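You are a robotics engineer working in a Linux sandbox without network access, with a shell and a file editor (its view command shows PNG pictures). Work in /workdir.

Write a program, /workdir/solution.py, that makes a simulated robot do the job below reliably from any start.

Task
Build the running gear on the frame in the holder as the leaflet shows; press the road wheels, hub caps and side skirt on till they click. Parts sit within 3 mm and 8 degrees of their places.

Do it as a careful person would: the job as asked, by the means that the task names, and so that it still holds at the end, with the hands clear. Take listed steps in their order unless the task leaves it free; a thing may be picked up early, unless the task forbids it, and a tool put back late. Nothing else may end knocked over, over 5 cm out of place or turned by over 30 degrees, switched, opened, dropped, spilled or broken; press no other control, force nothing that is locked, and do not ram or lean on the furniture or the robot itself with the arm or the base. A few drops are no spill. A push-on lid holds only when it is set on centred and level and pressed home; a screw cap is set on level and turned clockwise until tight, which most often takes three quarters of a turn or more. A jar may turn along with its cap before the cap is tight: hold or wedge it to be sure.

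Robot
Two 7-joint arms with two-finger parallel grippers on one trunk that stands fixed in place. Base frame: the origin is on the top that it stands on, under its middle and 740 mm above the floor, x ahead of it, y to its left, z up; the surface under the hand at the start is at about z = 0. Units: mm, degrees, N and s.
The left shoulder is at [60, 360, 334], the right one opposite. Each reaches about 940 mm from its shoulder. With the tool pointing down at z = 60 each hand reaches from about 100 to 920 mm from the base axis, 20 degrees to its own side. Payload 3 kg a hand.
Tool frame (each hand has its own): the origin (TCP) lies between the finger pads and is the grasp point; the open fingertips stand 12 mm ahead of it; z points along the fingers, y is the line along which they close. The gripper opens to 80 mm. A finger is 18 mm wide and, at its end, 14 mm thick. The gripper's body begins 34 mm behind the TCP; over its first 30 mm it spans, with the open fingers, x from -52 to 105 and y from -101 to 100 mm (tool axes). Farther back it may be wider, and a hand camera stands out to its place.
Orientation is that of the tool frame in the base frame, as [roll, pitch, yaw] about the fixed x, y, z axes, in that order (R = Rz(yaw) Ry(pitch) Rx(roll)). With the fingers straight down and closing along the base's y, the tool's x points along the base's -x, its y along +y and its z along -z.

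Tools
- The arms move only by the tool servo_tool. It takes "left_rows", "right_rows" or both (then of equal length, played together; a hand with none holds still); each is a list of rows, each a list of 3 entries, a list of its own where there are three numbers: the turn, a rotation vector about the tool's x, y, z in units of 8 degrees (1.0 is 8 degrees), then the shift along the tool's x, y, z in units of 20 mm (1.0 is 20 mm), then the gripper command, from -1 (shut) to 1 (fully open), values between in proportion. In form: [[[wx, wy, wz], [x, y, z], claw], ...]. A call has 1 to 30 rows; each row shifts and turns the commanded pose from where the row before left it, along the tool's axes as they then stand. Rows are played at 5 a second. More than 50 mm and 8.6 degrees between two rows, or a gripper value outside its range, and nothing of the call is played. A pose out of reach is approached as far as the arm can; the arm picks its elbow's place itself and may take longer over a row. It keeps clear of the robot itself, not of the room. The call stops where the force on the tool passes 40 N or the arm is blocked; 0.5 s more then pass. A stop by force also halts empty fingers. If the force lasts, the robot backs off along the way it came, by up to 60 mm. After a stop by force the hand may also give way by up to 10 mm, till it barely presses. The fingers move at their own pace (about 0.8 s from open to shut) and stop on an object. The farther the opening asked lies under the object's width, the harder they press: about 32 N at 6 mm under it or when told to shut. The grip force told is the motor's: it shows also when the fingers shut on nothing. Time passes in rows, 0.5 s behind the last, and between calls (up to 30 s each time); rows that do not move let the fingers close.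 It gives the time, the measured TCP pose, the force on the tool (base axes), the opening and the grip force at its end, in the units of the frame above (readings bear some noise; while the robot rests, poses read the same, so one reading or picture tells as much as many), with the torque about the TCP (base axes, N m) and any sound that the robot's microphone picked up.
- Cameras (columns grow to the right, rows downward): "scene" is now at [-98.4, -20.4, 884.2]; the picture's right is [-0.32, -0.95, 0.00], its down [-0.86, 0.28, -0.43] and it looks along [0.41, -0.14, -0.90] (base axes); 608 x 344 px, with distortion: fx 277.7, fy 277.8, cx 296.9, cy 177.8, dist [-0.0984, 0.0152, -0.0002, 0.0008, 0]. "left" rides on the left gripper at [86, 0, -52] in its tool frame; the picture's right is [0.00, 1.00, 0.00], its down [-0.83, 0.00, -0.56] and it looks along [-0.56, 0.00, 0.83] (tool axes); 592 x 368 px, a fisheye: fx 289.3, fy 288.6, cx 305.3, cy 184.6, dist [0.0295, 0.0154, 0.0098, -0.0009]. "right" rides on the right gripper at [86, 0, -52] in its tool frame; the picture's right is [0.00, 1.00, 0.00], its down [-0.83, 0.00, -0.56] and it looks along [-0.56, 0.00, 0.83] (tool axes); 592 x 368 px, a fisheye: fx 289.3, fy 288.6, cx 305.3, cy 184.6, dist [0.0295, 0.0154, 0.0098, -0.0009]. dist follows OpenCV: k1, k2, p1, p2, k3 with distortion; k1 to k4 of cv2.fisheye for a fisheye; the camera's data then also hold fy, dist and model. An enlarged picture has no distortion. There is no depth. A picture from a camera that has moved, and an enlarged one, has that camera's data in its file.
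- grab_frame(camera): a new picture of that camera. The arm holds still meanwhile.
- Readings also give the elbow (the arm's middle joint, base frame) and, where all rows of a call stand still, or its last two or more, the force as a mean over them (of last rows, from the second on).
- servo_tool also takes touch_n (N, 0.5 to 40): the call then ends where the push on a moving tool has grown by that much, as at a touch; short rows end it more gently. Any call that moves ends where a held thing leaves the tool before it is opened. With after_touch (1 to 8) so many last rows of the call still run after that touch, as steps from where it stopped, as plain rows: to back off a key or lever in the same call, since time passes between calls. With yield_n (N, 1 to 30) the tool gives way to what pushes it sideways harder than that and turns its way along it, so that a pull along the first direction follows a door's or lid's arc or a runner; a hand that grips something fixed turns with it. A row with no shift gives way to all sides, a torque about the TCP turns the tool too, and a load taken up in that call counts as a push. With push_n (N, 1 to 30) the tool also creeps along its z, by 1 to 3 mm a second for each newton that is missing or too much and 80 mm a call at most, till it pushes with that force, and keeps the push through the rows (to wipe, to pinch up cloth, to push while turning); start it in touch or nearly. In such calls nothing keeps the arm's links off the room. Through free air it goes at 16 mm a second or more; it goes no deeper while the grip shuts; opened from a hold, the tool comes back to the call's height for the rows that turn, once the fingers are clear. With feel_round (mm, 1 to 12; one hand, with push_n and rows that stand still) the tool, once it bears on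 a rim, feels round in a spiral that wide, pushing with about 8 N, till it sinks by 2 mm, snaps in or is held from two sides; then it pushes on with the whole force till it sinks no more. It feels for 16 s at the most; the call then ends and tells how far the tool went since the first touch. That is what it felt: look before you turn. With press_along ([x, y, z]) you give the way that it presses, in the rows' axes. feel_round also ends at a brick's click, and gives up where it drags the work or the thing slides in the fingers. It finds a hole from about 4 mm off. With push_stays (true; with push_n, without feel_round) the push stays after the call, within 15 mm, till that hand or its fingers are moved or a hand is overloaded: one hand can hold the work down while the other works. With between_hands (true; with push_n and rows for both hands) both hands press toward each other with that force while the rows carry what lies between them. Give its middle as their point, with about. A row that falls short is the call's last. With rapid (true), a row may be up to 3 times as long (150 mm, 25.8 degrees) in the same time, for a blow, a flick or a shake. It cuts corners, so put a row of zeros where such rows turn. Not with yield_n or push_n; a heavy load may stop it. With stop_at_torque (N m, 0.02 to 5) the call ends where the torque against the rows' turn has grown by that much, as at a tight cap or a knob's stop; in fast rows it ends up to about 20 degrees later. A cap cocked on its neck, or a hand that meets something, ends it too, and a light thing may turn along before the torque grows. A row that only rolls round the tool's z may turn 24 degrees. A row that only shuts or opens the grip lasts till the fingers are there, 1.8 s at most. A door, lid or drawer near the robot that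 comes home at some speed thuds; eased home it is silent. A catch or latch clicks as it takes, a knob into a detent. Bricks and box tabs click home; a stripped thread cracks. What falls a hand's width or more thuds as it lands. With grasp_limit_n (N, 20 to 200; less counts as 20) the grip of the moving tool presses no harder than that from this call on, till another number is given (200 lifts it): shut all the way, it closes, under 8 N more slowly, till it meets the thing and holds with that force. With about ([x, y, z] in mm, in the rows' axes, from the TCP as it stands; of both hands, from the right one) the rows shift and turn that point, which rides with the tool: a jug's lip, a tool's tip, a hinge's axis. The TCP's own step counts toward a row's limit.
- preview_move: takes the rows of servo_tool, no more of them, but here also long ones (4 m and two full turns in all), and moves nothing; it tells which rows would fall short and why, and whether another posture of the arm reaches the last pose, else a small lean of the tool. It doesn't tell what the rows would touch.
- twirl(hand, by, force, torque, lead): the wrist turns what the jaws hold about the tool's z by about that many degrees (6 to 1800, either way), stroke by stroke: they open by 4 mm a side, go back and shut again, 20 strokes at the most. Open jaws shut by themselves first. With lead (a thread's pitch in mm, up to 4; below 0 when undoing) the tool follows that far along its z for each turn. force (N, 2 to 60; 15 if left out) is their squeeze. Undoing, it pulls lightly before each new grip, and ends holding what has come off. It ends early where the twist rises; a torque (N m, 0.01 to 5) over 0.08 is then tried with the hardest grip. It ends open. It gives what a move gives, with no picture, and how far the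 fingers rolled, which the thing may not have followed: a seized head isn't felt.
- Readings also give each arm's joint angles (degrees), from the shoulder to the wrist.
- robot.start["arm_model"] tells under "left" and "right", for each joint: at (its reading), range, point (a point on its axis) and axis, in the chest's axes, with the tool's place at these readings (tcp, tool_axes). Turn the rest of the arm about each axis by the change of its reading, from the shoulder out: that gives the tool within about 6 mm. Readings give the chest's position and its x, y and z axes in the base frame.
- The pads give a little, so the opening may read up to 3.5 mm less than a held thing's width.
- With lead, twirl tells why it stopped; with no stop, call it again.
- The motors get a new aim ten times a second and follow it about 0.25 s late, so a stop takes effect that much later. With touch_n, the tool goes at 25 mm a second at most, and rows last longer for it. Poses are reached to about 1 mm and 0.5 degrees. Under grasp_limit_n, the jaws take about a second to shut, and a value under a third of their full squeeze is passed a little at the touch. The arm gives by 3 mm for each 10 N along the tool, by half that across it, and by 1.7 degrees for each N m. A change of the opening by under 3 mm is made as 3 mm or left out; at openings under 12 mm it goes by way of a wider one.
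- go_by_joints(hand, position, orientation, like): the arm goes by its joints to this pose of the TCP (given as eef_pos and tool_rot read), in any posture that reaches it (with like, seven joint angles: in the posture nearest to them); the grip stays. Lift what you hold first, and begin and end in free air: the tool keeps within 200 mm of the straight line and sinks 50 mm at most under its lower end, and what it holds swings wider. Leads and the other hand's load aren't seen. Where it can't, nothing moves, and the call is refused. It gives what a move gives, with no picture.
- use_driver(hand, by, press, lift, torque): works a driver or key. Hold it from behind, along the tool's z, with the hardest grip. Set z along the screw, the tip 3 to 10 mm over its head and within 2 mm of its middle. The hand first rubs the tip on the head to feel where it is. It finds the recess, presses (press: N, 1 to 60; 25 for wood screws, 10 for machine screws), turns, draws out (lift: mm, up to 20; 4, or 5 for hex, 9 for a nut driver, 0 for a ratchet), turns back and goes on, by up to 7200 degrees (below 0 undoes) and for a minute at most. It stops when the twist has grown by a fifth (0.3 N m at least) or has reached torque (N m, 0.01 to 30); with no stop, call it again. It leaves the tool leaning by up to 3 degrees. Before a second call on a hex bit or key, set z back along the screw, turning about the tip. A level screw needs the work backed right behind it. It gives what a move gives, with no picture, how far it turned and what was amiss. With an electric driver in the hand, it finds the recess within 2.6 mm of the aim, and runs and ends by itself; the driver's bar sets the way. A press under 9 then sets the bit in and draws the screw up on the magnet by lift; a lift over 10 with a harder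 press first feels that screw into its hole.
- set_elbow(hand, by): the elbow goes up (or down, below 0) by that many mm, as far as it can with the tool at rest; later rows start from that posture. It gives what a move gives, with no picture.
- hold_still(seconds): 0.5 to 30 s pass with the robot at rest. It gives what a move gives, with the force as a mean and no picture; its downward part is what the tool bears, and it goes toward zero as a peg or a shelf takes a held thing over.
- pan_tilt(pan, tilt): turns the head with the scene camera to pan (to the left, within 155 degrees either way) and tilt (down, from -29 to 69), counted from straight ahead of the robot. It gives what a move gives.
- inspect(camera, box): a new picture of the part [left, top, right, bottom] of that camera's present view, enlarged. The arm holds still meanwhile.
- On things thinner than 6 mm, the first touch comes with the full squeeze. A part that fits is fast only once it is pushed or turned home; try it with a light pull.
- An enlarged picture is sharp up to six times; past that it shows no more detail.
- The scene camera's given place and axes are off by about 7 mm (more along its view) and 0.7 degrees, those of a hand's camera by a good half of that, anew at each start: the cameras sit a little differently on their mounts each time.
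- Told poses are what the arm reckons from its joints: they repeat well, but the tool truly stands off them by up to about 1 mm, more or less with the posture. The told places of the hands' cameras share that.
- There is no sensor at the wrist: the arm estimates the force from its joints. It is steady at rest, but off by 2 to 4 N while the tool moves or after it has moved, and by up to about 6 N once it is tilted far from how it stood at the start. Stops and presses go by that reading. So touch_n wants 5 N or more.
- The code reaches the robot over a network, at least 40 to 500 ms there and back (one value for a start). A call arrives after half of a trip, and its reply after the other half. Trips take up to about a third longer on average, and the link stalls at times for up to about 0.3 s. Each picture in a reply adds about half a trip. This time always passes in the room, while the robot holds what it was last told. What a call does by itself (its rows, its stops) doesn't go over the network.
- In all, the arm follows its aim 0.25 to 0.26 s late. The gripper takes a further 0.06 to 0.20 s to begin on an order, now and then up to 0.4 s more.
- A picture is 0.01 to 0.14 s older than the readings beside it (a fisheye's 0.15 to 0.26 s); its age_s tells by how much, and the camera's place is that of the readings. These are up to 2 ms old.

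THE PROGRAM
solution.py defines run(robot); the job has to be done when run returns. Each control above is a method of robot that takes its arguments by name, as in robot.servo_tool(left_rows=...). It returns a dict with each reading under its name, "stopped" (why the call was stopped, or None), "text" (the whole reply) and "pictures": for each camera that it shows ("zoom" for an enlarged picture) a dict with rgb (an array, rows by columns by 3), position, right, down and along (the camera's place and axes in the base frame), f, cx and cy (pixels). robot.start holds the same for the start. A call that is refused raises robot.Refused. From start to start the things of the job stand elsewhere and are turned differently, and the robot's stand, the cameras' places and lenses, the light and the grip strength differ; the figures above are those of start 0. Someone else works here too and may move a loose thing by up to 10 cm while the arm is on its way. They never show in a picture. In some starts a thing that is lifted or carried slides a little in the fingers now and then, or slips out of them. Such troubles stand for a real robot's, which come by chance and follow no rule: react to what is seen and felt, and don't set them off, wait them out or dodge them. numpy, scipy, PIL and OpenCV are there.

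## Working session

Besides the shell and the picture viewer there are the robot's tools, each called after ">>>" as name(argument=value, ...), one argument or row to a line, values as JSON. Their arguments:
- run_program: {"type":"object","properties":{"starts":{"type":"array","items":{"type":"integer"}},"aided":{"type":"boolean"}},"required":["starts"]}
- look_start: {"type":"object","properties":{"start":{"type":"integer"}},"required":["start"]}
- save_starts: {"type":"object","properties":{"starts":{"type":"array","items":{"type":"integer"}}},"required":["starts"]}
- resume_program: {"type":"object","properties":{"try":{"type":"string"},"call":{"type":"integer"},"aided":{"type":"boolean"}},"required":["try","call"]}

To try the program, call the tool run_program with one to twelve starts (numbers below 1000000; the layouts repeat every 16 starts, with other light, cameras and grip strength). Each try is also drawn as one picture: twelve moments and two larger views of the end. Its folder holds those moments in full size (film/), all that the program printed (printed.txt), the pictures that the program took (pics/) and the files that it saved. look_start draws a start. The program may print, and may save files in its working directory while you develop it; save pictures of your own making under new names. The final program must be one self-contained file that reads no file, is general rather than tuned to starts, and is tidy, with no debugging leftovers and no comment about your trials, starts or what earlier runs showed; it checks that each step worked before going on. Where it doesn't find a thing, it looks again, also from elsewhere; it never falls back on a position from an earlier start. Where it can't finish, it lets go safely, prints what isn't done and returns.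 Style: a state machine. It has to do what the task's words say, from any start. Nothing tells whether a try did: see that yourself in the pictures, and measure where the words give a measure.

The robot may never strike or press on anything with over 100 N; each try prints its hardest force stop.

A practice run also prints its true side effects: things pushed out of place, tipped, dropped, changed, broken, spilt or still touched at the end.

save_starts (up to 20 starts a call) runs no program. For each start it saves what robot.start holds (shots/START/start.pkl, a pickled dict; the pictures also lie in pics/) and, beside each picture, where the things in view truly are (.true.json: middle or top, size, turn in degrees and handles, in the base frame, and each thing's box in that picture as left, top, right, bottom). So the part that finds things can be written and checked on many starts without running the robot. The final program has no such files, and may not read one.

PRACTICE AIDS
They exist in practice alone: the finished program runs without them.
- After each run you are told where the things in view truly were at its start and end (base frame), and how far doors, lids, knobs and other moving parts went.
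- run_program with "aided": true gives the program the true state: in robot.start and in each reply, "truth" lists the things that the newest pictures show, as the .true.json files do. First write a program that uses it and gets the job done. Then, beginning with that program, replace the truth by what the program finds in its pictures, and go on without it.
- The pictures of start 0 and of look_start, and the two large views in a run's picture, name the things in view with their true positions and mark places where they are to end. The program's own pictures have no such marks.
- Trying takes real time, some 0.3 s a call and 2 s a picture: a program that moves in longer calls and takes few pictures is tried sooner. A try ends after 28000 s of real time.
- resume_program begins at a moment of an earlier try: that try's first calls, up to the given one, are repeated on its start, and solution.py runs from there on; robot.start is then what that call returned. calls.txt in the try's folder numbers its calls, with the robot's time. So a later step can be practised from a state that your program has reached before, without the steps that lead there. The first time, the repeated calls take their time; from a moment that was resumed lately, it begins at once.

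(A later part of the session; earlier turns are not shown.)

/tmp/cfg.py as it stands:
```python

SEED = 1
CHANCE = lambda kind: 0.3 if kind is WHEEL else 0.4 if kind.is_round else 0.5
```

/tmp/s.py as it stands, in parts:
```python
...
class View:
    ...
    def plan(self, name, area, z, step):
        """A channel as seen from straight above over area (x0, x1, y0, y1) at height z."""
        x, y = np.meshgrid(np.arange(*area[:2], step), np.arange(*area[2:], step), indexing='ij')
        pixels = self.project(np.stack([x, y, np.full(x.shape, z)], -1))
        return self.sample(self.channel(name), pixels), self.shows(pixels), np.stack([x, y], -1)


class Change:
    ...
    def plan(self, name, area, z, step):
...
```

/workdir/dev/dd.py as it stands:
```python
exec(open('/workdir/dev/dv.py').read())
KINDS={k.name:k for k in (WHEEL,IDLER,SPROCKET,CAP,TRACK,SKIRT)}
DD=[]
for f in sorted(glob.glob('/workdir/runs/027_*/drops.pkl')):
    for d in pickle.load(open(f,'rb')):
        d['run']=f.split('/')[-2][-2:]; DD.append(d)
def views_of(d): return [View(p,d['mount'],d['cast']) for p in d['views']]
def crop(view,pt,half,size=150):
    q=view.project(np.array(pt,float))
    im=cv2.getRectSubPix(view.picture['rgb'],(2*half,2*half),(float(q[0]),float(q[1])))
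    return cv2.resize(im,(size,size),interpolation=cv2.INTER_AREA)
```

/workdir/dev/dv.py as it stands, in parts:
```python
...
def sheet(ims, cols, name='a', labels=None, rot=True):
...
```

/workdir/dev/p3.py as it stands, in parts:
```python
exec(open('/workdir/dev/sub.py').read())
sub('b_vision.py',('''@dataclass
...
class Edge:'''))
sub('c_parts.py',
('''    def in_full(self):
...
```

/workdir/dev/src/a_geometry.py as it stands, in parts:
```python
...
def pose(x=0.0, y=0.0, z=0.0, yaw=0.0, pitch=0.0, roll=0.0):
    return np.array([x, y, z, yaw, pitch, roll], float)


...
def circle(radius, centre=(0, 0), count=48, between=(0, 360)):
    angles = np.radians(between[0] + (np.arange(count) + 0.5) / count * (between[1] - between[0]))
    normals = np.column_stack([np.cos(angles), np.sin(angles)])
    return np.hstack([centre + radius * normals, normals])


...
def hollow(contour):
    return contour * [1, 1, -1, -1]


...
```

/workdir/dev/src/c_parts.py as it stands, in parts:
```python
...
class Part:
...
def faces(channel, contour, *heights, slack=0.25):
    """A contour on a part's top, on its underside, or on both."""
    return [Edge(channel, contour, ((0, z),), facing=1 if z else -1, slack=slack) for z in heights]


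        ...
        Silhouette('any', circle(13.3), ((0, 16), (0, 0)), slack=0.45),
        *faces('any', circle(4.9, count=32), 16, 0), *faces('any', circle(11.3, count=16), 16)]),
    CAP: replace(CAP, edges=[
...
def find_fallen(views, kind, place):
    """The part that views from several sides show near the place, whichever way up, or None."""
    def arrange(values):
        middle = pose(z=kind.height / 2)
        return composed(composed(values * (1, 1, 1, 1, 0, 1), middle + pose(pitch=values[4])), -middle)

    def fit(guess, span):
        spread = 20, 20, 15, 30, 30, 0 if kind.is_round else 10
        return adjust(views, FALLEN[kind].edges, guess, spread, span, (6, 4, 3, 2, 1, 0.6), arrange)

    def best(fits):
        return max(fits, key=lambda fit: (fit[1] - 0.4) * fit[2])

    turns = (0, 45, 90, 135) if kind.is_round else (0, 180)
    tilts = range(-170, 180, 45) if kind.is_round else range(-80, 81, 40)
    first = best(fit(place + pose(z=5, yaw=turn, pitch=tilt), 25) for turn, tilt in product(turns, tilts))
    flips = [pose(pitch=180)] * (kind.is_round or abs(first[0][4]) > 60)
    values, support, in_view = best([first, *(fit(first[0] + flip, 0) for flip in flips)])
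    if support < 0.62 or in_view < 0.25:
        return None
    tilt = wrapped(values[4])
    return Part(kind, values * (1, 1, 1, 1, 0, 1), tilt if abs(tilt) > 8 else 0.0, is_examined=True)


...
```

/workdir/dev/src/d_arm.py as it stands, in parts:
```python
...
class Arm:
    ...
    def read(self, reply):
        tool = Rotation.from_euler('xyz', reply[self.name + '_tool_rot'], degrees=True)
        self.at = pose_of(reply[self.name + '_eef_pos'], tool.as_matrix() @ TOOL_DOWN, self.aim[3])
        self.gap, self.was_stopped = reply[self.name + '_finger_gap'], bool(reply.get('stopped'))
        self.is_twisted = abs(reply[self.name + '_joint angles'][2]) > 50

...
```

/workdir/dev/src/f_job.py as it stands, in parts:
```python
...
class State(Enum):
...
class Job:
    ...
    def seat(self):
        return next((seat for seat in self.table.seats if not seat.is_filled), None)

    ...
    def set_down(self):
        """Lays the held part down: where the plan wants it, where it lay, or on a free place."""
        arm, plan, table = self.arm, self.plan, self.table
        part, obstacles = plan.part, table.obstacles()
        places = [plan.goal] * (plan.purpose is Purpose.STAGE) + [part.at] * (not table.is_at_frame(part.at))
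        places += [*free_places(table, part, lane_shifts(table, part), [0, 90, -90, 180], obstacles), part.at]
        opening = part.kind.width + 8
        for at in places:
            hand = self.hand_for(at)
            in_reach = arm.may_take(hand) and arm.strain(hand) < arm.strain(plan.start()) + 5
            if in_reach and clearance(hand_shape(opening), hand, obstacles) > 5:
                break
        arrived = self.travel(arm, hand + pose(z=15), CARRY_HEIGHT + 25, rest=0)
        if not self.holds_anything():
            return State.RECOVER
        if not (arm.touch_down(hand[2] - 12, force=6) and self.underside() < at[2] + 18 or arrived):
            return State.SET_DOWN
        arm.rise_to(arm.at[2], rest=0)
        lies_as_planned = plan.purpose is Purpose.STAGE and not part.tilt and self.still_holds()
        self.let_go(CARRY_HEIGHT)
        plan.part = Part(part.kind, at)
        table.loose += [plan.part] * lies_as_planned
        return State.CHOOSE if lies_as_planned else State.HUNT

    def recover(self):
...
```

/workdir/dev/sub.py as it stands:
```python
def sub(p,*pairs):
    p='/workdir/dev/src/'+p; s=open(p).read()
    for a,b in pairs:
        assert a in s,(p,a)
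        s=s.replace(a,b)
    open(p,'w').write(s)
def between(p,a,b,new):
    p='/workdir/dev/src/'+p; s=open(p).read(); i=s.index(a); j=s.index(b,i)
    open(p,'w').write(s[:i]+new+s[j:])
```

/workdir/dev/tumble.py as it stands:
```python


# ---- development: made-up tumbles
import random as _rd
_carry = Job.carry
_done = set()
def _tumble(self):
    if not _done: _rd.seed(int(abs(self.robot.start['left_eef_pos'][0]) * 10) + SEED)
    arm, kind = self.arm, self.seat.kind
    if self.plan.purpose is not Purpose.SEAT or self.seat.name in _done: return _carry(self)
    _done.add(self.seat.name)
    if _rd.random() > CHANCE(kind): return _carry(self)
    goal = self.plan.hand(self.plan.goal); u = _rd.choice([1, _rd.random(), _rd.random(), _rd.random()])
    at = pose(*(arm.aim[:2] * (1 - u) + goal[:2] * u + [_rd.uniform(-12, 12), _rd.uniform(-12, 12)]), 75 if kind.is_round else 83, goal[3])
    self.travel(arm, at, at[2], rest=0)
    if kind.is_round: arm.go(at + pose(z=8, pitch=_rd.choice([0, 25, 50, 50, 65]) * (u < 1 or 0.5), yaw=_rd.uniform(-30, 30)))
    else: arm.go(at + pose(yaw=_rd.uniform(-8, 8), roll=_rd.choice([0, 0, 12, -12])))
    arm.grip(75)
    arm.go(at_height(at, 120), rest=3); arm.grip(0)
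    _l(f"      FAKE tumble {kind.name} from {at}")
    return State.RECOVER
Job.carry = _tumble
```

```bash
cd /workdir/dev; cat > /tmp/p5.py <<'EOF'
exec(open('/workdir/dev/sub.py').read())
sub('c_parts.py',('''    flips = [pose(pitch=180)] * (kind.is_round or abs(first[0][4]) > 60)
    values, support, in_view = best([first, *(fit(first[0] + flip, 0) for flip in flips)])
''','''    if kind.is_round or abs(found[0][4]) > 60:
        found = best([found, fit(found[0] + pose(pitch=180), 0)])
    values, support, in_view = found
'''),("    first = best(fit(place","    found = best(fit(place"))
sub('f_job.py',('''        table.loose += [plan.part] * lies_as_planned
        return State.CHOOSE if lies_as_planned else State.HUNT
''','''        if not lies_as_planned:
            return State.HUNT
        table.loose.append(plan.part)
        return State.CHOOSE
'''))
EOF
python3 /tmp/p5.py; cd ..; sh dev/mk.sh dev/dbg.py dev/tumble.py /tmp/cfg.py; for r in runs/028*; do tail -3 $r/log.txt | cut -c1-250; done; OMP_NUM_THREADS=1 timeout 570 python3 dev/t37.py cap sprocket | cut -c1-100 | awk '{print $2,$3,$(NF-14),$(NF-13)}' | head -0; OMP_NUM_THREADS=1 timeout 570 python3 dev/t37.py sprocket
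```

```text
      FAKE tumble road wheel from [336.8  44.8  75.  -90.    0.    0. ]
 133.4 #68-70 recover -> HUNT 
 138.0 #70-75 hunt -> EXAMINE [319.   85.9   2.    0. ] [378.3 176.6   6.    0. ] [299.2 179.6   6.    0. ] [293.4 177.2   6.2   0. ]
      FAKE tumble road wheel from [ 350.5 -129.9   75.    90.     0.     0. ]
 210.1 #138-140 recover -> HUNT 
 214.0 #140-145 hunt -> EXAMINE [ 339.  -138.7   13.     0. ] [ 420.1 -295.1    6.     0. ] [ 499.3 -289.1    6.     0. ] [ 338.  -303.     6.2    0. ]
      FAKE tumble sprocket from [ 392.2 -206.3   75.    90.     0.     0. ]
 270.1 #187-189 recover -> HUNT 
 274.0 #189-194 hunt -> EXAMINE [ 440.5 -204.3    2.     0. ] [ 353.8 -140.9   13.     0. ] [355.3  20.5  13.    0. ] [ 514.7 -435.     6.1   -6.5]
      FAKE tumble road wheel from [371.  -36.1  75.   90.    0.    0. ]
 171.0 #111-113 recover -> HUNT 
 174.4 #113-118 hunt -> EXAMINE [350.8 -58.7  13.    0. ] [518.7 305.1   6.    0. ] [361.9 285.7   6.    0. ] [ 376.5 -326.4    6.     0. ]
      FAKE tumble road wheel from [399.4 203.2  75.  -90.    0.    0. ]
  88.2 #45-47 recover -> HUNT 
  92.4 #47-52 hunt -> EXAMINE [439.  239.9   2.    0. ] [405.2 320.9   6.    0. ] [361.9 300.    6.    0. ] [401.2 318.    6.1   0. ]
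      FAKE tumble road wheel from [ 395.1 -242.7   75.    90.     0.     0. ]
  91.4 #44-46 recover -> HUNT 
  95.9 #46-51 hunt -> EXAMINE [ 385.  -284.4    2.     0. ] [ 373.8 -335.3    6.     0. ] [ 382.  -258.9    2.     0. ] [ 391.8 -354.5    6.1    0. ]
 4 sprocket   rank 0 d  2 true  90 got  88 err [0. 1. 1.] sup 0.89 n 0.54 margin 0.00 hits 3 8s
10 sprocket   rank 0 d  2 true   0 got   0 err [-1. -1.  0.] sup 0.71 n 0.75 margin 0.02 hits 8 7s
18 sprocket   rank 0 d  6 true  18 got  18 err [-2. -0.  1.] sup 0.75 n 0.75 margin 0.01 hits 7 7s
26 sprocket   rank 0 d  1 true 180 got   7 err [-2.  1. -0.] sup 0.71 n 0.75 margin 0.00 hits 9 8s
32 sprocket   rank 0 d  2 true 180 got 180 err [-1.  0. -1.] sup 0.81 n 0.62 margin 0.02 hits 5 6s
40 sprocket   rank 0 d  2 true   0 got   1 err [-1.  1.  0.] sup 0.79 n 0.75 margin 0.02 hits 6 8s
47 sprocket   rank 0 d  3 true 180 got 180 err [-1.  1. -2.] sup 0.80 n 0.62 margin 0.03 hits 7 5s
57 sprocket   rank 0 d  7 true   0 got   0 err [ 1.  1. -0.] sup 0.74 n 0.75 margin 0.00 hits 7 8s
```

```bash
cd /workdir/dev; cat > t41.py <<'EOF'
exec(open('dd.py').read())
ims=[];L=[]
for i in (10,40,57,26,32,47,33,19,27,41):
    d=DD[i]; v=views_of(d)[1]
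    im=crop(v,d['truth']['centre'],95,300).astype(float); im=np.clip(im*(200/np.percentile(im,99)),0,255).astype(np.uint8)
    ims.append(im); L.append(f"{d['kind']} {d['truth']['tilt']}")
sheet(ims,5,labels=L,rot=False)
EOF
python3 t41.py
```

```text
(no output)
```

View /workdir/pics/a.png

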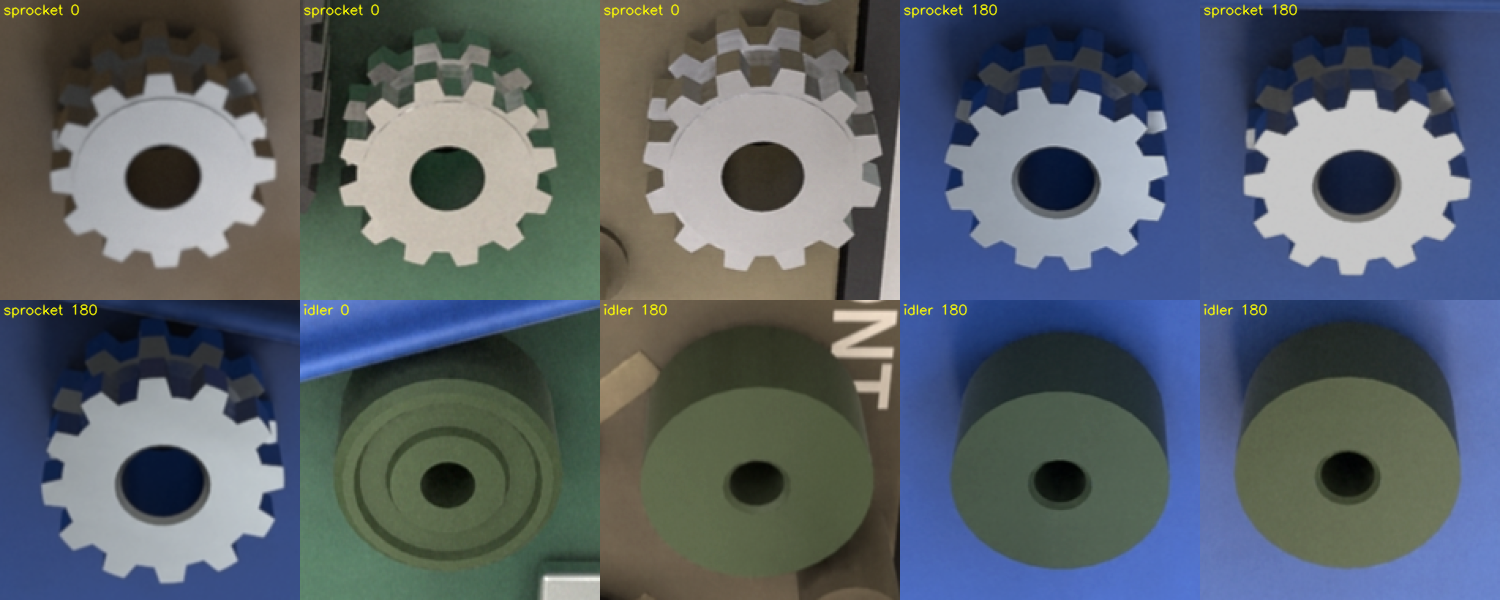

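```bash
cd /workdir/dev; cat > /tmp/p6.py <<'EOF'
exec(open('/workdir/dev/sub.py').read())
sub('c_parts.py',("""        *faces('any', circle(4.9, count=32), 16, 0), *faces('any', circle(11.3, count=16), 16)]),""",
"""        *faces('any', circle(4.9), 16, slack=0.08), *faces('any', circle(5.65), 0, slack=0.08)]),"""))
EOF
python3 /tmp/p6.py; cd ..;  OMP_NUM_THREADS=1 timeout 570 python3 dev/t37.py sprocket
```

```text
 4 sprocket   rank 0 d  2 true  90 got  92 err [0. 1. 1.] sup 0.79 n 0.56 margin 0.07 hits 2 6s
10 sprocket   rank 0 d  2 true   0 got   1 err [-1. -1.  0.] sup 0.58 n 0.67 margin 0.06 hits 8 5s
18 sprocket   rank 0 d  6 true  18 got  17 err [-1. -1.  1.] sup 0.69 n 0.67 margin 0.10 hits 8 6s
26 sprocket   rank 0 d  1 true 180 got 175 err [-1. -1. -1.] sup 0.67 n 0.67 margin 0.03 hits 8 5s
32 sprocket   rank 0 d  2 true 180 got   0 err [-0.  0. -1.] sup 0.77 n 0.67 margin 0.02 hits 6 6s
40 sprocket   rank 0 d  2 true   0 got   2 err [-1.  1.  0.] sup 0.81 n 0.67 margin 0.20 hits 6 6s
47 sprocket   rank 0 d  3 true 180 got 176 err [-1. -0. -0.] sup 0.68 n 0.67 margin 0.02 hits 7 7s
57 sprocket   rank 0 d  7 true   0 got   1 err [ 1.  1. -0.] sup 0.72 n 0.67 margin 0.12 hits 8 5s
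```

```bash
cd /workdir/dev; cat > /tmp/p6.py <<'EOF'
exec(open('/workdir/dev/sub.py').read())
sub('c_parts.py',("""        *faces('any', circle(4.9), 16, slack=0.08), *faces('any', circle(5.65), 0, slack=0.08)]),""",
"""        *faces('any', circle(4.9, count=32), 16, 0),
        *faces('light', hollow(circle(5.65, count=24)), 0, slack=0.06)]),"""))
EOF
python3 /tmp/p6.py; cd ..;  OMP_NUM_THREADS=1 timeout 570 python3 dev/t37.py sprocket
```

```text
 4 sprocket   rank 0 d  2 true  90 got  92 err [0. 1. 1.] sup 0.87 n 0.51 margin 0.08 hits 1 6s
10 sprocket   rank 0 d  2 true   0 got   2 err [-1. -0.  0.] sup 0.73 n 0.59 margin 0.06 hits 8 7s
18 sprocket   rank 0 d  6 true  18 got  19 err [-2. -0.  1.] sup 0.80 n 0.59 margin 0.08 hits 8 6s
26 sprocket   rank 0 d  1 true 180 got 176 err [-2. -0. -1.] sup 0.71 n 0.76 margin 0.03 hits 8 6s
32 sprocket   rank 0 d  2 true 180 got 177 err [-1.  0. -0.] sup 0.75 n 0.76 margin 0.03 hits 8 7s
40 sprocket   rank 0 d  2 true   0 got   2 err [-1.  1.  0.] sup 0.83 n 0.59 margin 0.09 hits 6 7s
47 sprocket   rank 0 d  3 true 180 got   0 err [-1.  1. -2.] sup 0.80 n 0.59 margin 0.00 hits 7 7s
57 sprocket   rank 0 d  7 true   0 got   1 err [ 2.  1. -0.] sup 0.80 n 0.59 margin 0.07 hits 8 8s
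```

```bash
cd /workdir; sed -i "s/hollow(circle(5.65, count=24)), 0, slack=0.06)/hollow(circle(5.55, count=40)), 0, slack=0.08)/" dev/src/c_parts.py; OMP_NUM_THREADS=1 timeout 570 python3 dev/t37.py sprocket; sh dev/mk.sh dev/dbg.py dev/tumble.py /tmp/cfg.py
```

```text
 4 sprocket   rank 0 d  2 true  90 got  92 err [0. 1. 1.] sup 0.87 n 0.46 margin 0.03 hits 1 9s
10 sprocket   rank 0 d  2 true   0 got   2 err [-1. -0.  0.] sup 0.73 n 0.53 margin 0.04 hits 8 8s
18 sprocket   rank 0 d  6 true  18 got  19 err [-2. -0.  1.] sup 0.80 n 0.53 margin 0.06 hits 8 8s
26 sprocket   rank 0 d  1 true 180 got 177 err [-1. -0. -1.] sup 0.74 n 0.79 margin 0.09 hits 8 7s
32 sprocket   rank 0 d  2 true 180 got 179 err [-1.  1. -0.] sup 0.79 n 0.79 margin 0.10 hits 8 7s
40 sprocket   rank 0 d  2 true   0 got   2 err [-1.  1.  0.] sup 0.83 n 0.53 margin 0.05 hits 6 7s
47 sprocket   rank 0 d  3 true 180 got 179 err [-2.  1. -1.] sup 0.69 n 0.79 margin 0.02 hits 8 6s
57 sprocket   rank 0 d  7 true   0 got   1 err [ 2.  1. -0.] sup 0.80 n 0.53 margin 0.04 hits 8 8s
```

>>> run_program(
  starts=[48,49,51,53],
)

```text
start 48: the program ran to its end; ended at 1032 s after 519 calls; force stops 0; side effects: none; picture: runs/029_start48/film.png
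truly, at the start (base frame, mm): smooth idler middle [336.0, 248.0, 14.0], turned -92.0 degrees; toothed sprocket middle [428.0, -461.0, 14.0], turned -76.0 degrees; moulded track middle [244.0, -63.0, 11.0], turned 88.0 degrees; big road wheel middle [213.0, 180.0, 14.0], turned -92.0 degrees; big road wheel middle [293.0, 177.0, 14.0], turned -92.0 degrees; big road wheel middle [373.0, 175.0, 14.0], turned -92.0 degrees; big road wheel middle [294.0, -419.0, 14.0], turned -76.0 degrees; big road wheel middle [372.0, -400.0, 14.0], turned -76.0 degrees; big road wheel middle [450.0, -381.0, 14.0], turned -76.0 degrees; hub cap middle [350.0, -480.0, 11.0], turned -76.0 degrees; side skirt middle [487.0, -78.0, 6.0], turned -83.0 degrees; leaflet middle [643.0, -85.0, 133.0], turned -89.0 degrees; track side frame middle [380.0, -110.0, 25.0], turned -90.0 degrees; blue kitting tray middle [294.0, 213.0, 7.0], turned -92.0 degrees; blue kitting tray middle [381.0, -435.0, 7.0], turned -76.0 degrees
truly, at the end (base frame, mm): smooth idler middle [336.0, 248.0, 14.0], turned -92.0 degrees; toothed sprocket middle [504.0, -564.0, 8.0], turned 98.0 degrees; moulded track middle [243.0, -64.0, 11.0], turned 89.0 degrees; big road wheel middle [369.0, -170.0, 23.0], turned -92.0 degrees; big road wheel middle [369.0, -50.0, 23.0], turned -90.0 degrees; big road wheel middle [369.0, -90.0, 23.0], turned -92.0 degrees; big road wheel middle [369.0, -210.0, 23.0], turned -110.0 degrees; big road wheel middle [369.0, -10.0, 23.0], turned -34.0 degrees; big road wheel middle [369.0, -130.0, 23.0], turned -93.0 degrees; hub cap middle [350.0, -480.0, 11.0], turned -76.0 degrees; side skirt middle [487.0, -78.0, 6.0], turned -83.0 degrees
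Not done: sprocket, idler, front hub cap, rear hub cap, track, side skirt

start 49: the program ran to its end; ended at 873 s after 564 calls; force stops 1, the hardest at 40 N; side effects: none; picture: runs/029_start49/film.png
truly, at the start (base frame, mm): smooth idler middle [423.0, 333.0, 14.0], turned -87.0 degrees; toothed sprocket middle [463.0, -362.0, 14.0], turned -85.0 degrees; moulded track middle [184.0, 42.0, 9.0], turned 93.0 degrees; big road wheel middle [308.0, 254.0, 14.0], turned -87.0 degrees; big road wheel middle [388.0, 259.0, 14.0], turned -87.0 degrees; big road wheel middle [468.0, 264.0, 14.0], turned -87.0 degrees; big road wheel middle [338.0, -301.0, 14.0], turned -85.0 degrees; big road wheel middle [417.0, -294.0, 14.0], turned -85.0 degrees; big road wheel middle [497.0, -287.0, 14.0], turned -85.0 degrees; hub cap middle [343.0, 328.0, 11.0], turned -87.0 degrees; hub cap middle [384.0, -369.0, 11.0], turned -85.0 degrees; side skirt middle [501.0, 15.0, 6.0], turned 98.0 degrees; leaflet middle [650.0, 10.0, 133.0], turned -91.0 degrees; blue kitting tray middle [385.0, 295.0, 7.0], turned -87.0 degrees; track side frame middle [380.0, -10.0, 25.0], turned -90.0 degrees
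truly, at the end (base frame, mm): smooth idler middle [381.0, 129.0, 23.0], turned -87.0 degrees; toothed sprocket middle [381.0, -148.0, 23.0], turned -77.0 degrees; moulded track middle [373.0, -9.0, 23.0], turned -90.0 degrees; big road wheel middle [369.0, -110.0, 23.0], turned -145.0 degrees; big road wheel middle [369.0, 10.0, 23.0], turned -86.0 degrees; big road wheel middle [369.0, 50.0, 23.0], turned -86.0 degrees; big road wheel middle [369.0, -70.0, 23.0], turned 21.0 degrees; big road wheel middle [369.0, 90.0, 23.0], turned -67.0 degrees; big road wheel middle [369.0, -30.0, 23.0], turned -84.0 degrees; hub cap middle [381.0, 129.0, 37.0], turned -105.0 degrees; hub cap middle [381.0, -149.0, 37.0], turned -85.0 degrees; side skirt middle [400.0, -10.0, 38.0], turned -90.0 degrees; blue kitting tray middle [420.0, -330.0, 7.0], turned -85.0 degrees
The running gear is complete.

start 51: the program ran to its end; ended at 1014 s after 653 calls; force stops 0; side effects: none; picture: runs/029_start51/film.png
truly, at the start (base frame, mm): smooth idler middle [466.0, 369.0, 14.0], turned -82.0 degrees; toothed sprocket middle [420.0, -396.0, 14.0], turned -86.0 degrees; moulded track middle [130.0, -7.0, 9.0], turned -81.0 degrees; big road wheel middle [357.0, 282.0, 14.0], turned -82.0 degrees; big road wheel middle [436.0, 293.0, 14.0], turned -82.0 degrees; big road wheel middle [515.0, 303.0, 14.0], turned -82.0 degrees; big road wheel middle [296.0, -332.0, 14.0], turned -86.0 degrees; big road wheel middle [375.0, -327.0, 14.0], turned -86.0 degrees; big road wheel middle [455.0, -322.0, 14.0], turned -86.0 degrees; hub cap middle [387.0, 359.0, 11.0], turned -82.0 degrees; hub cap middle [340.0, -401.0, 11.0], turned -86.0 degrees;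 side skirt middle [284.0, 13.0, 6.0], turned -84.0 degrees; leaflet middle [644.0, -17.0, 133.0], turned -89.0 degrees; blue kitting tray middle [431.0, 328.0, 7.0], turned -82.0 degrees; track side frame middle [380.0, -10.0, 25.0], turned -90.0 degrees
truly, at the end (base frame, mm): smooth idler middle [381.0, 129.0, 23.0], turned -81.0 degrees; toothed sprocket middle [382.0, -149.0, 23.0], turned -96.0 degrees; moulded track middle [375.0, -10.0, 23.0], turned -90.0 degrees; big road wheel middle [369.0, 10.0, 23.0], turned -82.0 degrees; big road wheel middle [369.0, 50.0, 23.0], turned -82.0 degrees; big road wheel middle [369.0, 90.0, 23.0], turned -65.0 degrees; big road wheel middle [369.0, -110.0, 23.0], turned -129.0 degrees; big road wheel middle [369.0, -30.0, 23.0], turned -77.0 degrees; big road wheel middle [369.0, -70.0, 23.0], turned -86.0 degrees; hub cap middle [381.0, 129.0, 37.0], turned -136.0 degrees; hub cap middle [381.0, -149.0, 37.0], turned -104.0 degrees; side skirt middle [400.0, -10.0, 38.0], turned -90.0 degrees; blue kitting tray middle [378.0, -363.0, 7.0], turned -86.0 degrees
The running gear is complete.

start 53: the program ran to its end; ended at 931 s after 563 calls; force stops 0; side effects: none; picture: runs/029_start53/film.png
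truly, at the start (base frame, mm): smooth idler middle [444.0, 389.0, 14.0], turned -92.0 degrees; toothed sprocket middle [364.0, -421.0, 14.0], turned -120.0 degrees; moulded track middle [231.0, -29.0, 11.0], turned -76.0 degrees; big road wheel middle [322.0, 321.0, 14.0], turned -92.0 degrees; big road wheel middle [402.0, 318.0, 14.0], turned -92.0 degrees; big road wheel middle [482.0, 315.0, 14.0], turned -92.0 degrees; big road wheel middle [296.0, -298.0, 14.0], turned -120.0 degrees; big road wheel middle [365.0, -338.0, 14.0], turned -120.0 degrees; big road wheel middle [435.0, -379.0, 14.0], turned -120.0 degrees; hub cap middle [364.0, 392.0, 11.0], turned -92.0 degrees; hub cap middle [295.0, -381.0, 11.0], turned -120.0 degrees; side skirt middle [464.0, -3.0, 6.0], turned -84.0 degrees; leaflet middle [644.0, -6.0, 133.0], turned -91.0 degrees; blue kitting tray middle [403.0, 354.0, 7.0], turned -92.0 degrees; track side frame middle [380.0, -10.0, 25.0], turned -90.0 degrees; red tape gun middle [158.0, 704.0, 29.0], turned 10.0 degrees
truly, at the end (base frame, mm): smooth idler middle [381.0, 129.0, 23.0], turned -100.0 degrees; toothed sprocket middle [381.0, -149.0, 23.0], turned -175.0 degrees; moulded track middle [365.0, -12.0, 36.0], turned -86.0 degrees; big road wheel middle [369.0, -110.0, 23.0], turned -108.0 degrees; big road wheel middle [369.0, 50.0, 23.0], turned -104.0 degrees; big road wheel middle [369.0, 90.0, 23.0], turned -76.0 degrees; big road wheel middle [369.0, -70.0, 23.0], turned -135.0 degrees; big road wheel middle [369.0, 10.0, 23.0], turned -116.0 degrees; big road wheel middle [369.0, -30.0, 23.0], turned -132.0 degrees; hub cap middle [381.0, 129.0, 37.0], turned -94.0 degrees; hub cap middle [381.0, -149.0,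 37.0], turned -120.0 degrees; side skirt middle [464.0, -3.0, 6.0], turned -84.0 degrees; blue kitting tray middle [403.0, 354.0, 7.0], turned -92.0 degrees; blue kitting tray middle [347.0, -370.0, 7.0], turned -120.0 degrees
Not done: track, side skirt
```

```bash
cd /workdir; cat > dev/fl.sh <<'EOF'
#!/bin/sh
# fl.sh RUN: the lines about fallen parts
grep -E "FAKE|hunt ->|examine ->|STAGE|-> (RECOVER|SET_DOWN|SWEEP|SEARCH|TAMP|WITHDRAW|HUNT)|preview|left the tool" /workdir/runs/$1/log.txt | grep -v "recover -> HUNT\|carry -> SET_DOWN\|calibrate" | sed 's/  */ /g; s/\[ /[/g; s/\. / /g; s/\.\]/]/g; s/\.[0-9] / /g; s/ part-seat.*//' | cut -c1-${2:-200}
EOF
chmod +x dev/fl.sh; for s in 48 53; do echo == $s; dev/fl.sh 029_start$s; done
```

```text
== 48
 FAKE tumble road wheel from [336 45 75 -90 0 0 ]
 137 #71-76 hunt -> EXAMINE [223 108 2 0 ] [378 176 6 0 ] [299 179 6 0 ] [293 177 6 0 ]
 150 #76-82 examine -> CHOOSE road wheel [242 111 1 40 0 0 ] tilt 0
 FAKE tumble road wheel from [381 -238 75 90 0 0 ]
 226 #121-126 hunt -> EXAMINE [358 -195 13 0 ] [384 -195 13 0 ] [373 -402 6 0 ] [370 -399 5 0 ]
 238 #126-132 examine -> CHOOSE road wheel [369 -192 22 103 -0 0 ] tilt -90
 238 #132-133 choose -> APPROACH road wheel 1 STAGE right part [369 -192 22 103.3] start [369 -192 35 118 0 0 ] open 48 room 2 end [454 -605 22 90 48 -0 ] tilt -90>44
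 271 #139-145 set_down -> HUNT at [453 -605 74 90 48 0.1] gap 39 tw 0
 277 #145-150 hunt -> EXAMINE [442 -584 2 0 ] [373 -402 6 0 ] [378 176 6 0 ] [454 -615 13 68.2]
 289 #150-156 examine -> CHOOSE road wheel [455 -600 0 14 0 0 ] tilt 0
 FAKE tumble road wheel from [411 -223 75 90 0 0 ]
 361 #192-197 hunt -> EXAMINE [390 -217 13 0 ] [453 -381 6 0 ] [373 -402 6 0 ] [447 -380 6 0 ]
 373 #197-203 examine -> CHOOSE road wheel [408 -223 13 55 -0 0 ] tilt 0
 442 #243-244 choose -> APPROACH road wheel 6 STAGE right part [292 -418 6 0 ] start [295 -421 22 135 -20 0 ] open 48 room 9 end [407 -387 22 135 -20 0 ] tilt 0>0
 449 #246-247 choose -> GRASP road wheel 6 STAGE right part [292 -418 6 0 ] start [295 -421 22 135 -20 0 ] open 48 room 9 end [407 -387 22 135 -20 0 ] tilt 0>0
 FAKE tumble sprocket from [415 -390 75 90 0 0 ]
 533 #300-305 hunt -> EXAMINE [411 -395 6 0 ] [353 -190 13 0 ] [353 -29 13 0 ] [426 -460 6 4.2]
 545 #305-311 examine -> CHOOSE sprocket [408 -390 11 94 -0 0 ] tilt -91
 545 #311-312 choose -> APPROACH sprocket STAGE right part [408 -390 11 94.4] start [408 -394 26 94 -20 0 ] open 44 room 7 end [454 -604 21 90 48 0 ] tilt -91>23
 576 #318-324 set_down -> HUNT at [453 -604 75 90 48 0.1] gap 35 tw 0
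 582 #324-329 hunt -> EXAMINE [449 -608 2 0 ] [353 -150 13 0 ] [353 -192 13 0 ] [454 -617 11 90 ]
 594 #329-335 examine -> CHOOSE sprocket [449 -609 -0 6 -0 0 ] tilt -172
 594 #335-336 choose -> APPROACH sprocket STAGE right part [449 -609 -0 6.5] start [443 -610 15 6 -32 0 ] open 44 room 9 end [454 -603 23 90 48 0 ] tilt -172>92
 613 #338-339 grasp -> RECOVER at [430 -230 102 6 -31 -0.3] gap 43 tw 0
 622 #341-346 hunt -> EXAMINE [449 -608 2 0 ] [353 -190 13 0 ] [353 -29 13 0 ] [449 -609 -0 6.5]
 634 #346-352 examine -> CHOOSE sprocket [450 -610 0 73 -0 0 ] tilt -175
 634 #352-353 choose -> APPROACH sprocket STAGE right part [450 -610 0 73.1] start [450 -610 13 88 0 0 ] open 44 room 30 end [454 -605 21 90 48 -0 ] tilt -175>127
 663 #359-365 set_down -> HUNT at [453 -605 74 90 47 0.1] gap 36 tw 0
 669 #365-370 hunt -> EXAMINE [448 -619 2 0 ] [353 -190 13 0 ] [353 -150 13 0 ] [454 -615 12 68.2]
 682 #370-376 examine -> CHOOSE sprocket [448 -620 0 52 -0 0 ] tilt -175
 682 #376-377 choose -> APPROACH sprocket STAGE right part [448 -620 0 52.3] start [448 -620 13 82 0 0 ] open 44 room 28 end [454 -605 21 90 48 0 ] tilt -175>127
 698 #378-382 grasp -> RECOVER at [448 -621 14 82 -0 0.1] gap 0 tw 0
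 707 #384-389 hunt -> EXAMINE [500 -562 2 0 ] [353 -190 13 0 ] [353 -29 13 0 ] [448 -620 0 52.3]
 719 #389-395 examine -> CHOOSE sprocket [501 -563 0 34 -0 0 ] tilt -176
 719 #395-396 choose -> APPROACH sprocket STAGE right part [501 -563 0 34.9] start [495 -563 15 4 -32 -0 ] open 44 room 9 end [504 -603 24 90 48 -0 ] tilt -176>97
 739 #398-399 grasp -> RECOVER at [431 -239 101 4 -31 -0.1] gap 43 tw 0
 748 #401-406 hunt -> EXAMINE [500 -562 2 0 ] [353 -190 13 0 ] [353 -29 13 0 ] [501 -563 0 34.9]
 760 #406-412 examine -> CHOOSE sprocket [501 -562 -0 133 0 0 ] tilt 176
 760 #412-413 choose -> APPROACH sprocket STAGE right part [501 -562 -0 133 ] start [495 -564 15 13 -32 0 ] open 44 room 10 end [504 -603 24 90 48 -0 ] tilt 176>98
 780 #415-416 grasp -> RECOVER at [433 -213 103 12 -31 -0.3] gap 43 tw 0
 788 #418-423 hunt -> EXAMINE [500 -562 2 0 ] [353 -190 13 0 ] [353 -70 13 0 ] [501 -562 -0 133 ]
 800 #423-429 examine -> CHOOSE sprocket [501 -563 -0 31 -0 0 ] tilt -177
 800 #429-430 choose -> APPROACH sprocket STAGE right part [501 -563 -0 31.8] start [495 -564 15 16 -32 -0 ] open 44 room 10 end [504 -603 24 90 48 -0 ] tilt -177>97
 820 #432-433 grasp -> RECOVER at [435 -212 103 16 -30 -0.3] gap 43 tw 0
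 829 #435-440 hunt -> EXAMINE [500 -562 2 0 ] [353 -29 13 0 ] [353 -190 13 0 ] [501 -563 -0 31.8]
 841 #440-446 examine -> CHOOSE sprocket [501 -563 0 34 -0 0 ] tilt -173
 841 #446-447 choose -> APPROACH sprocket STAGE right part [501 -563 0 34.4] start [495 -565 14 19 -32 -0 ] open 44 room 5 end [504 -604 23 90 48 -0 ] tilt -173>93
 862 #449-450 grasp -> RECOVER at [435 -205 103 19 -31 -0.3] gap 43 tw 0
 872 #452-457 hunt -> EXAMINE [500 -562 2 0 ] [352 -192 13 0 ] [353 -29 13 0 ] [501 -563 0 34.4]
 884 #457-463 examine -> CHOOSE sprocket [501 -562 -0 139 -0 0 ] tilt 178
 884 #463-464 choose -> APPROACH sprocket STAGE right part [501 -562 -0 139 ] start [495 -564 15 19 -32 0 ] open 44 room 8 end [504 -603 24 90 48 -0 ] tilt 178>99
 905 #466-467 grasp -> RECOVER at [435 -207 103 19 -31 0 ] gap 43 tw 0
 915 #469-474 hunt -> EXAMINE [500 -562 2 0 ] [353 -190 13 0 ] [353 -150 13 0 ] [501 -562 -0 139 ]
 927 #474-480 examine -> CHOOSE sprocket [501 -563 0 41 -0 0 ] tilt -175
 927 #480-481 choose -> APPROACH sprocket STAGE right part [501 -563 0 41.6] start [495 -564 15 11 -32 0 ] open 44 room 9 end [504 -603 24 90 48 -0 ] tilt -175>96
 947 #483-484 grasp -> RECOVER at [432 -212 102 11 -31 -0.3] gap 43 tw 0
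 955 #486-491 hunt -> EXAMINE [500 -562 2 0 ] [353 -150 13 0 ] [352 -192 13 0 ] [501 -563 0 41.6]
 967 #491-497 examine -> CHOOSE sprocket [501 -563 -0 -2 -0 0 ] tilt -176
 967 #497-498 choose -> APPROACH sprocket STAGE right part [501 -563 -0 -2.3] start [495 -564 15 12 -32 0 ] open 44 room 10 end [504 -603 24 90 48 0 ] tilt -176>96
 986 #500-501 grasp -> RECOVER at [432 -210 102 12 -31 -0.1] gap 43 tw 0
 995 #503-508 hunt -> EXAMINE [500 -562 2 0 ] [353 -190 13 0 ] [353 -29 13 0 ] [501 -563 -0 -2.3]
1007 #508-514 examine -> CHOOSE sprocket [501 -562 0 158 0 0 ] tilt 178
1007 #514-515 choose -> APPROACH sprocket STAGE right part [501 -562 0 158.1] start [495 -563 16 8 -32 -0 ] open 44 room 9 end [504 -603 24 90 48 0 ] tilt 178>98
== 53
 FAKE tumble road wheel from [375 -214 75 90 0 0 ]
 90 #46-51 hunt -> EXAMINE [338 -244 2 0 ] [369 -339 6 0 ] [323 -327 6 0 ] [364 -338 6 0 ]
 101 #51-57 examine -> CHOOSE road wheel [358 -250 1 2 0 0 ] tilt 0
 FAKE tumble road wheel from [380 -122 75 90 0 0 ]
 225 #146-151 hunt -> EXAMINE [368 -124 13 0 ] [484 317 6 0 ] [438 -379 6 0 ] [433 -378 6 0 ]
 236 #151-157 examine -> CHOOSE road wheel [388 -125 13 84 0 0 ] tilt 0
 FAKE tumble road wheel from [357 -70 75 -90 0 0 ]
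 299 #193-198 hunt -> EXAMINE [289 -22 2 0 ] [484 317 6 0 ] [438 -379 6 0 ] [296 -297 5 0 ]
 310 #198-204 examine -> CHOOSE road wheel [308 -20 1 83 0 0 ] tilt 0
 FAKE tumble sprocket from [388 -141 75 90 0 0 ]
 393 #257-262 hunt -> EXAMINE [502 -196 2 0 ] [355 29 13 0 ] [355 69 13 0 ] [362 -420 6 -9.5]
 405 #262-268 examine -> CHOOSE sprocket [498 -193 8 125 -0 0 ] tilt -89
 405 #268-269 choose -> APPROACH sprocket STAGE right part [498 -193 8 125.7] start [498 -193 22 -24 0 0 ] open 44 room 6 end [554 -287 22 90 -32 0 ] tilt -89>62
 443 #275-281 set_down -> HUNT at [545 -270 74 74 -26 -0.4] gap 36 tw 1
 446 #281-287 hunt -> EXAMINE [559 -262 2 0 ] [251 -486 2 0 ] [347 -588 2 0 ] [554 -280 11 -124.2]
 457 #287-293 examine -> CHOOSE sprocket [559 -263 6 58 -0 0 ] tilt -91
 468 #293-296 choose -> APPROACH sprocket STAGE right part [559 -263 6 58.1] start [558 -269 22 88 -32 0 ] open 44 room 17 end [379 -403 27 90 48 0 ] tilt -91>32
 493 #304-310 set_down -> HUNT at [379 -403 75 89 48 0.1] gap 36 tw 1
 499 #310-315 hunt -> EXAMINE [376 -407 6 0 ] [355 69 13 0 ] [355 -90 13 0 ] [379 -417 18 16.7]
 509 #315-321 examine -> CHOOSE sprocket [375 -409 5 5 -0 0 ] tilt 0
 FAKE tumble idler from [399 187 75 -90 0 0 ]
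 570 #356-361 hunt -> EXAMINE [422 241 2 0 ] [443 388 5 0 ]
 581 #361-367 examine -> CHOOSE idler [422 242 8 149 0 0 ] tilt 90
 581 #367-368 choose -> APPROACH idler STAGE left part [422 242 8 149.1] start [422 242 22 -75 0 0 ] open 44 room 5 end [429 311 25 -90 48 0 ] tilt 90>58
 608 #374-380 set_down -> HUNT at [429 311 74 -90 48 0 ] gap 35 tw 0
 612 #380-385 hunt -> EXAMINE [430 310 6 0 ] [429 321 16 -213.8]
 623 #385-391 examine -> CHOOSE idler [433 310 6 130 -0 0 ] tilt 0
 FAKE tumble track from [363 41 83 -90 0 0 ]
 728 #471-476 hunt -> EXAMINE [370 -10 13 0 ] [370 -78 13 0 ] [367 57 13 0 ] [231 -30 2 13.6]
 739 #476-482 examine -> EXAMINE 
 752 #482-488 examine -> EXAMINE 
 769 #488-496 examine -> EXAMINE 
 786 #496-504 examine -> EXAMINE 
 786 #504-504 examine -> SEARCH 
 793 #504-509 search -> SWEEP side[463 -2 2 5.6]
 855 #531-531 choose -> SEARCH track SEAT left part [231 -30 2 13.6] start [218 23 16 -76 0 0 ] open 69 room 29 end [373 46 28 -90 0 0 ] tilt 0>0
 861 #531-536 search -> SWEEP side[463 -2 2 5.5]
 923 #558-558 choose -> SEARCH track SEAT left part [231 -30 2 13.6] start [218 23 16 -76 0 0 ] open 69 room 29 end [373 46 28 -90 0 0 ] tilt 0>0
 930 #558-563 search -> SWEEP side[463 -2 2 5.5]
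```

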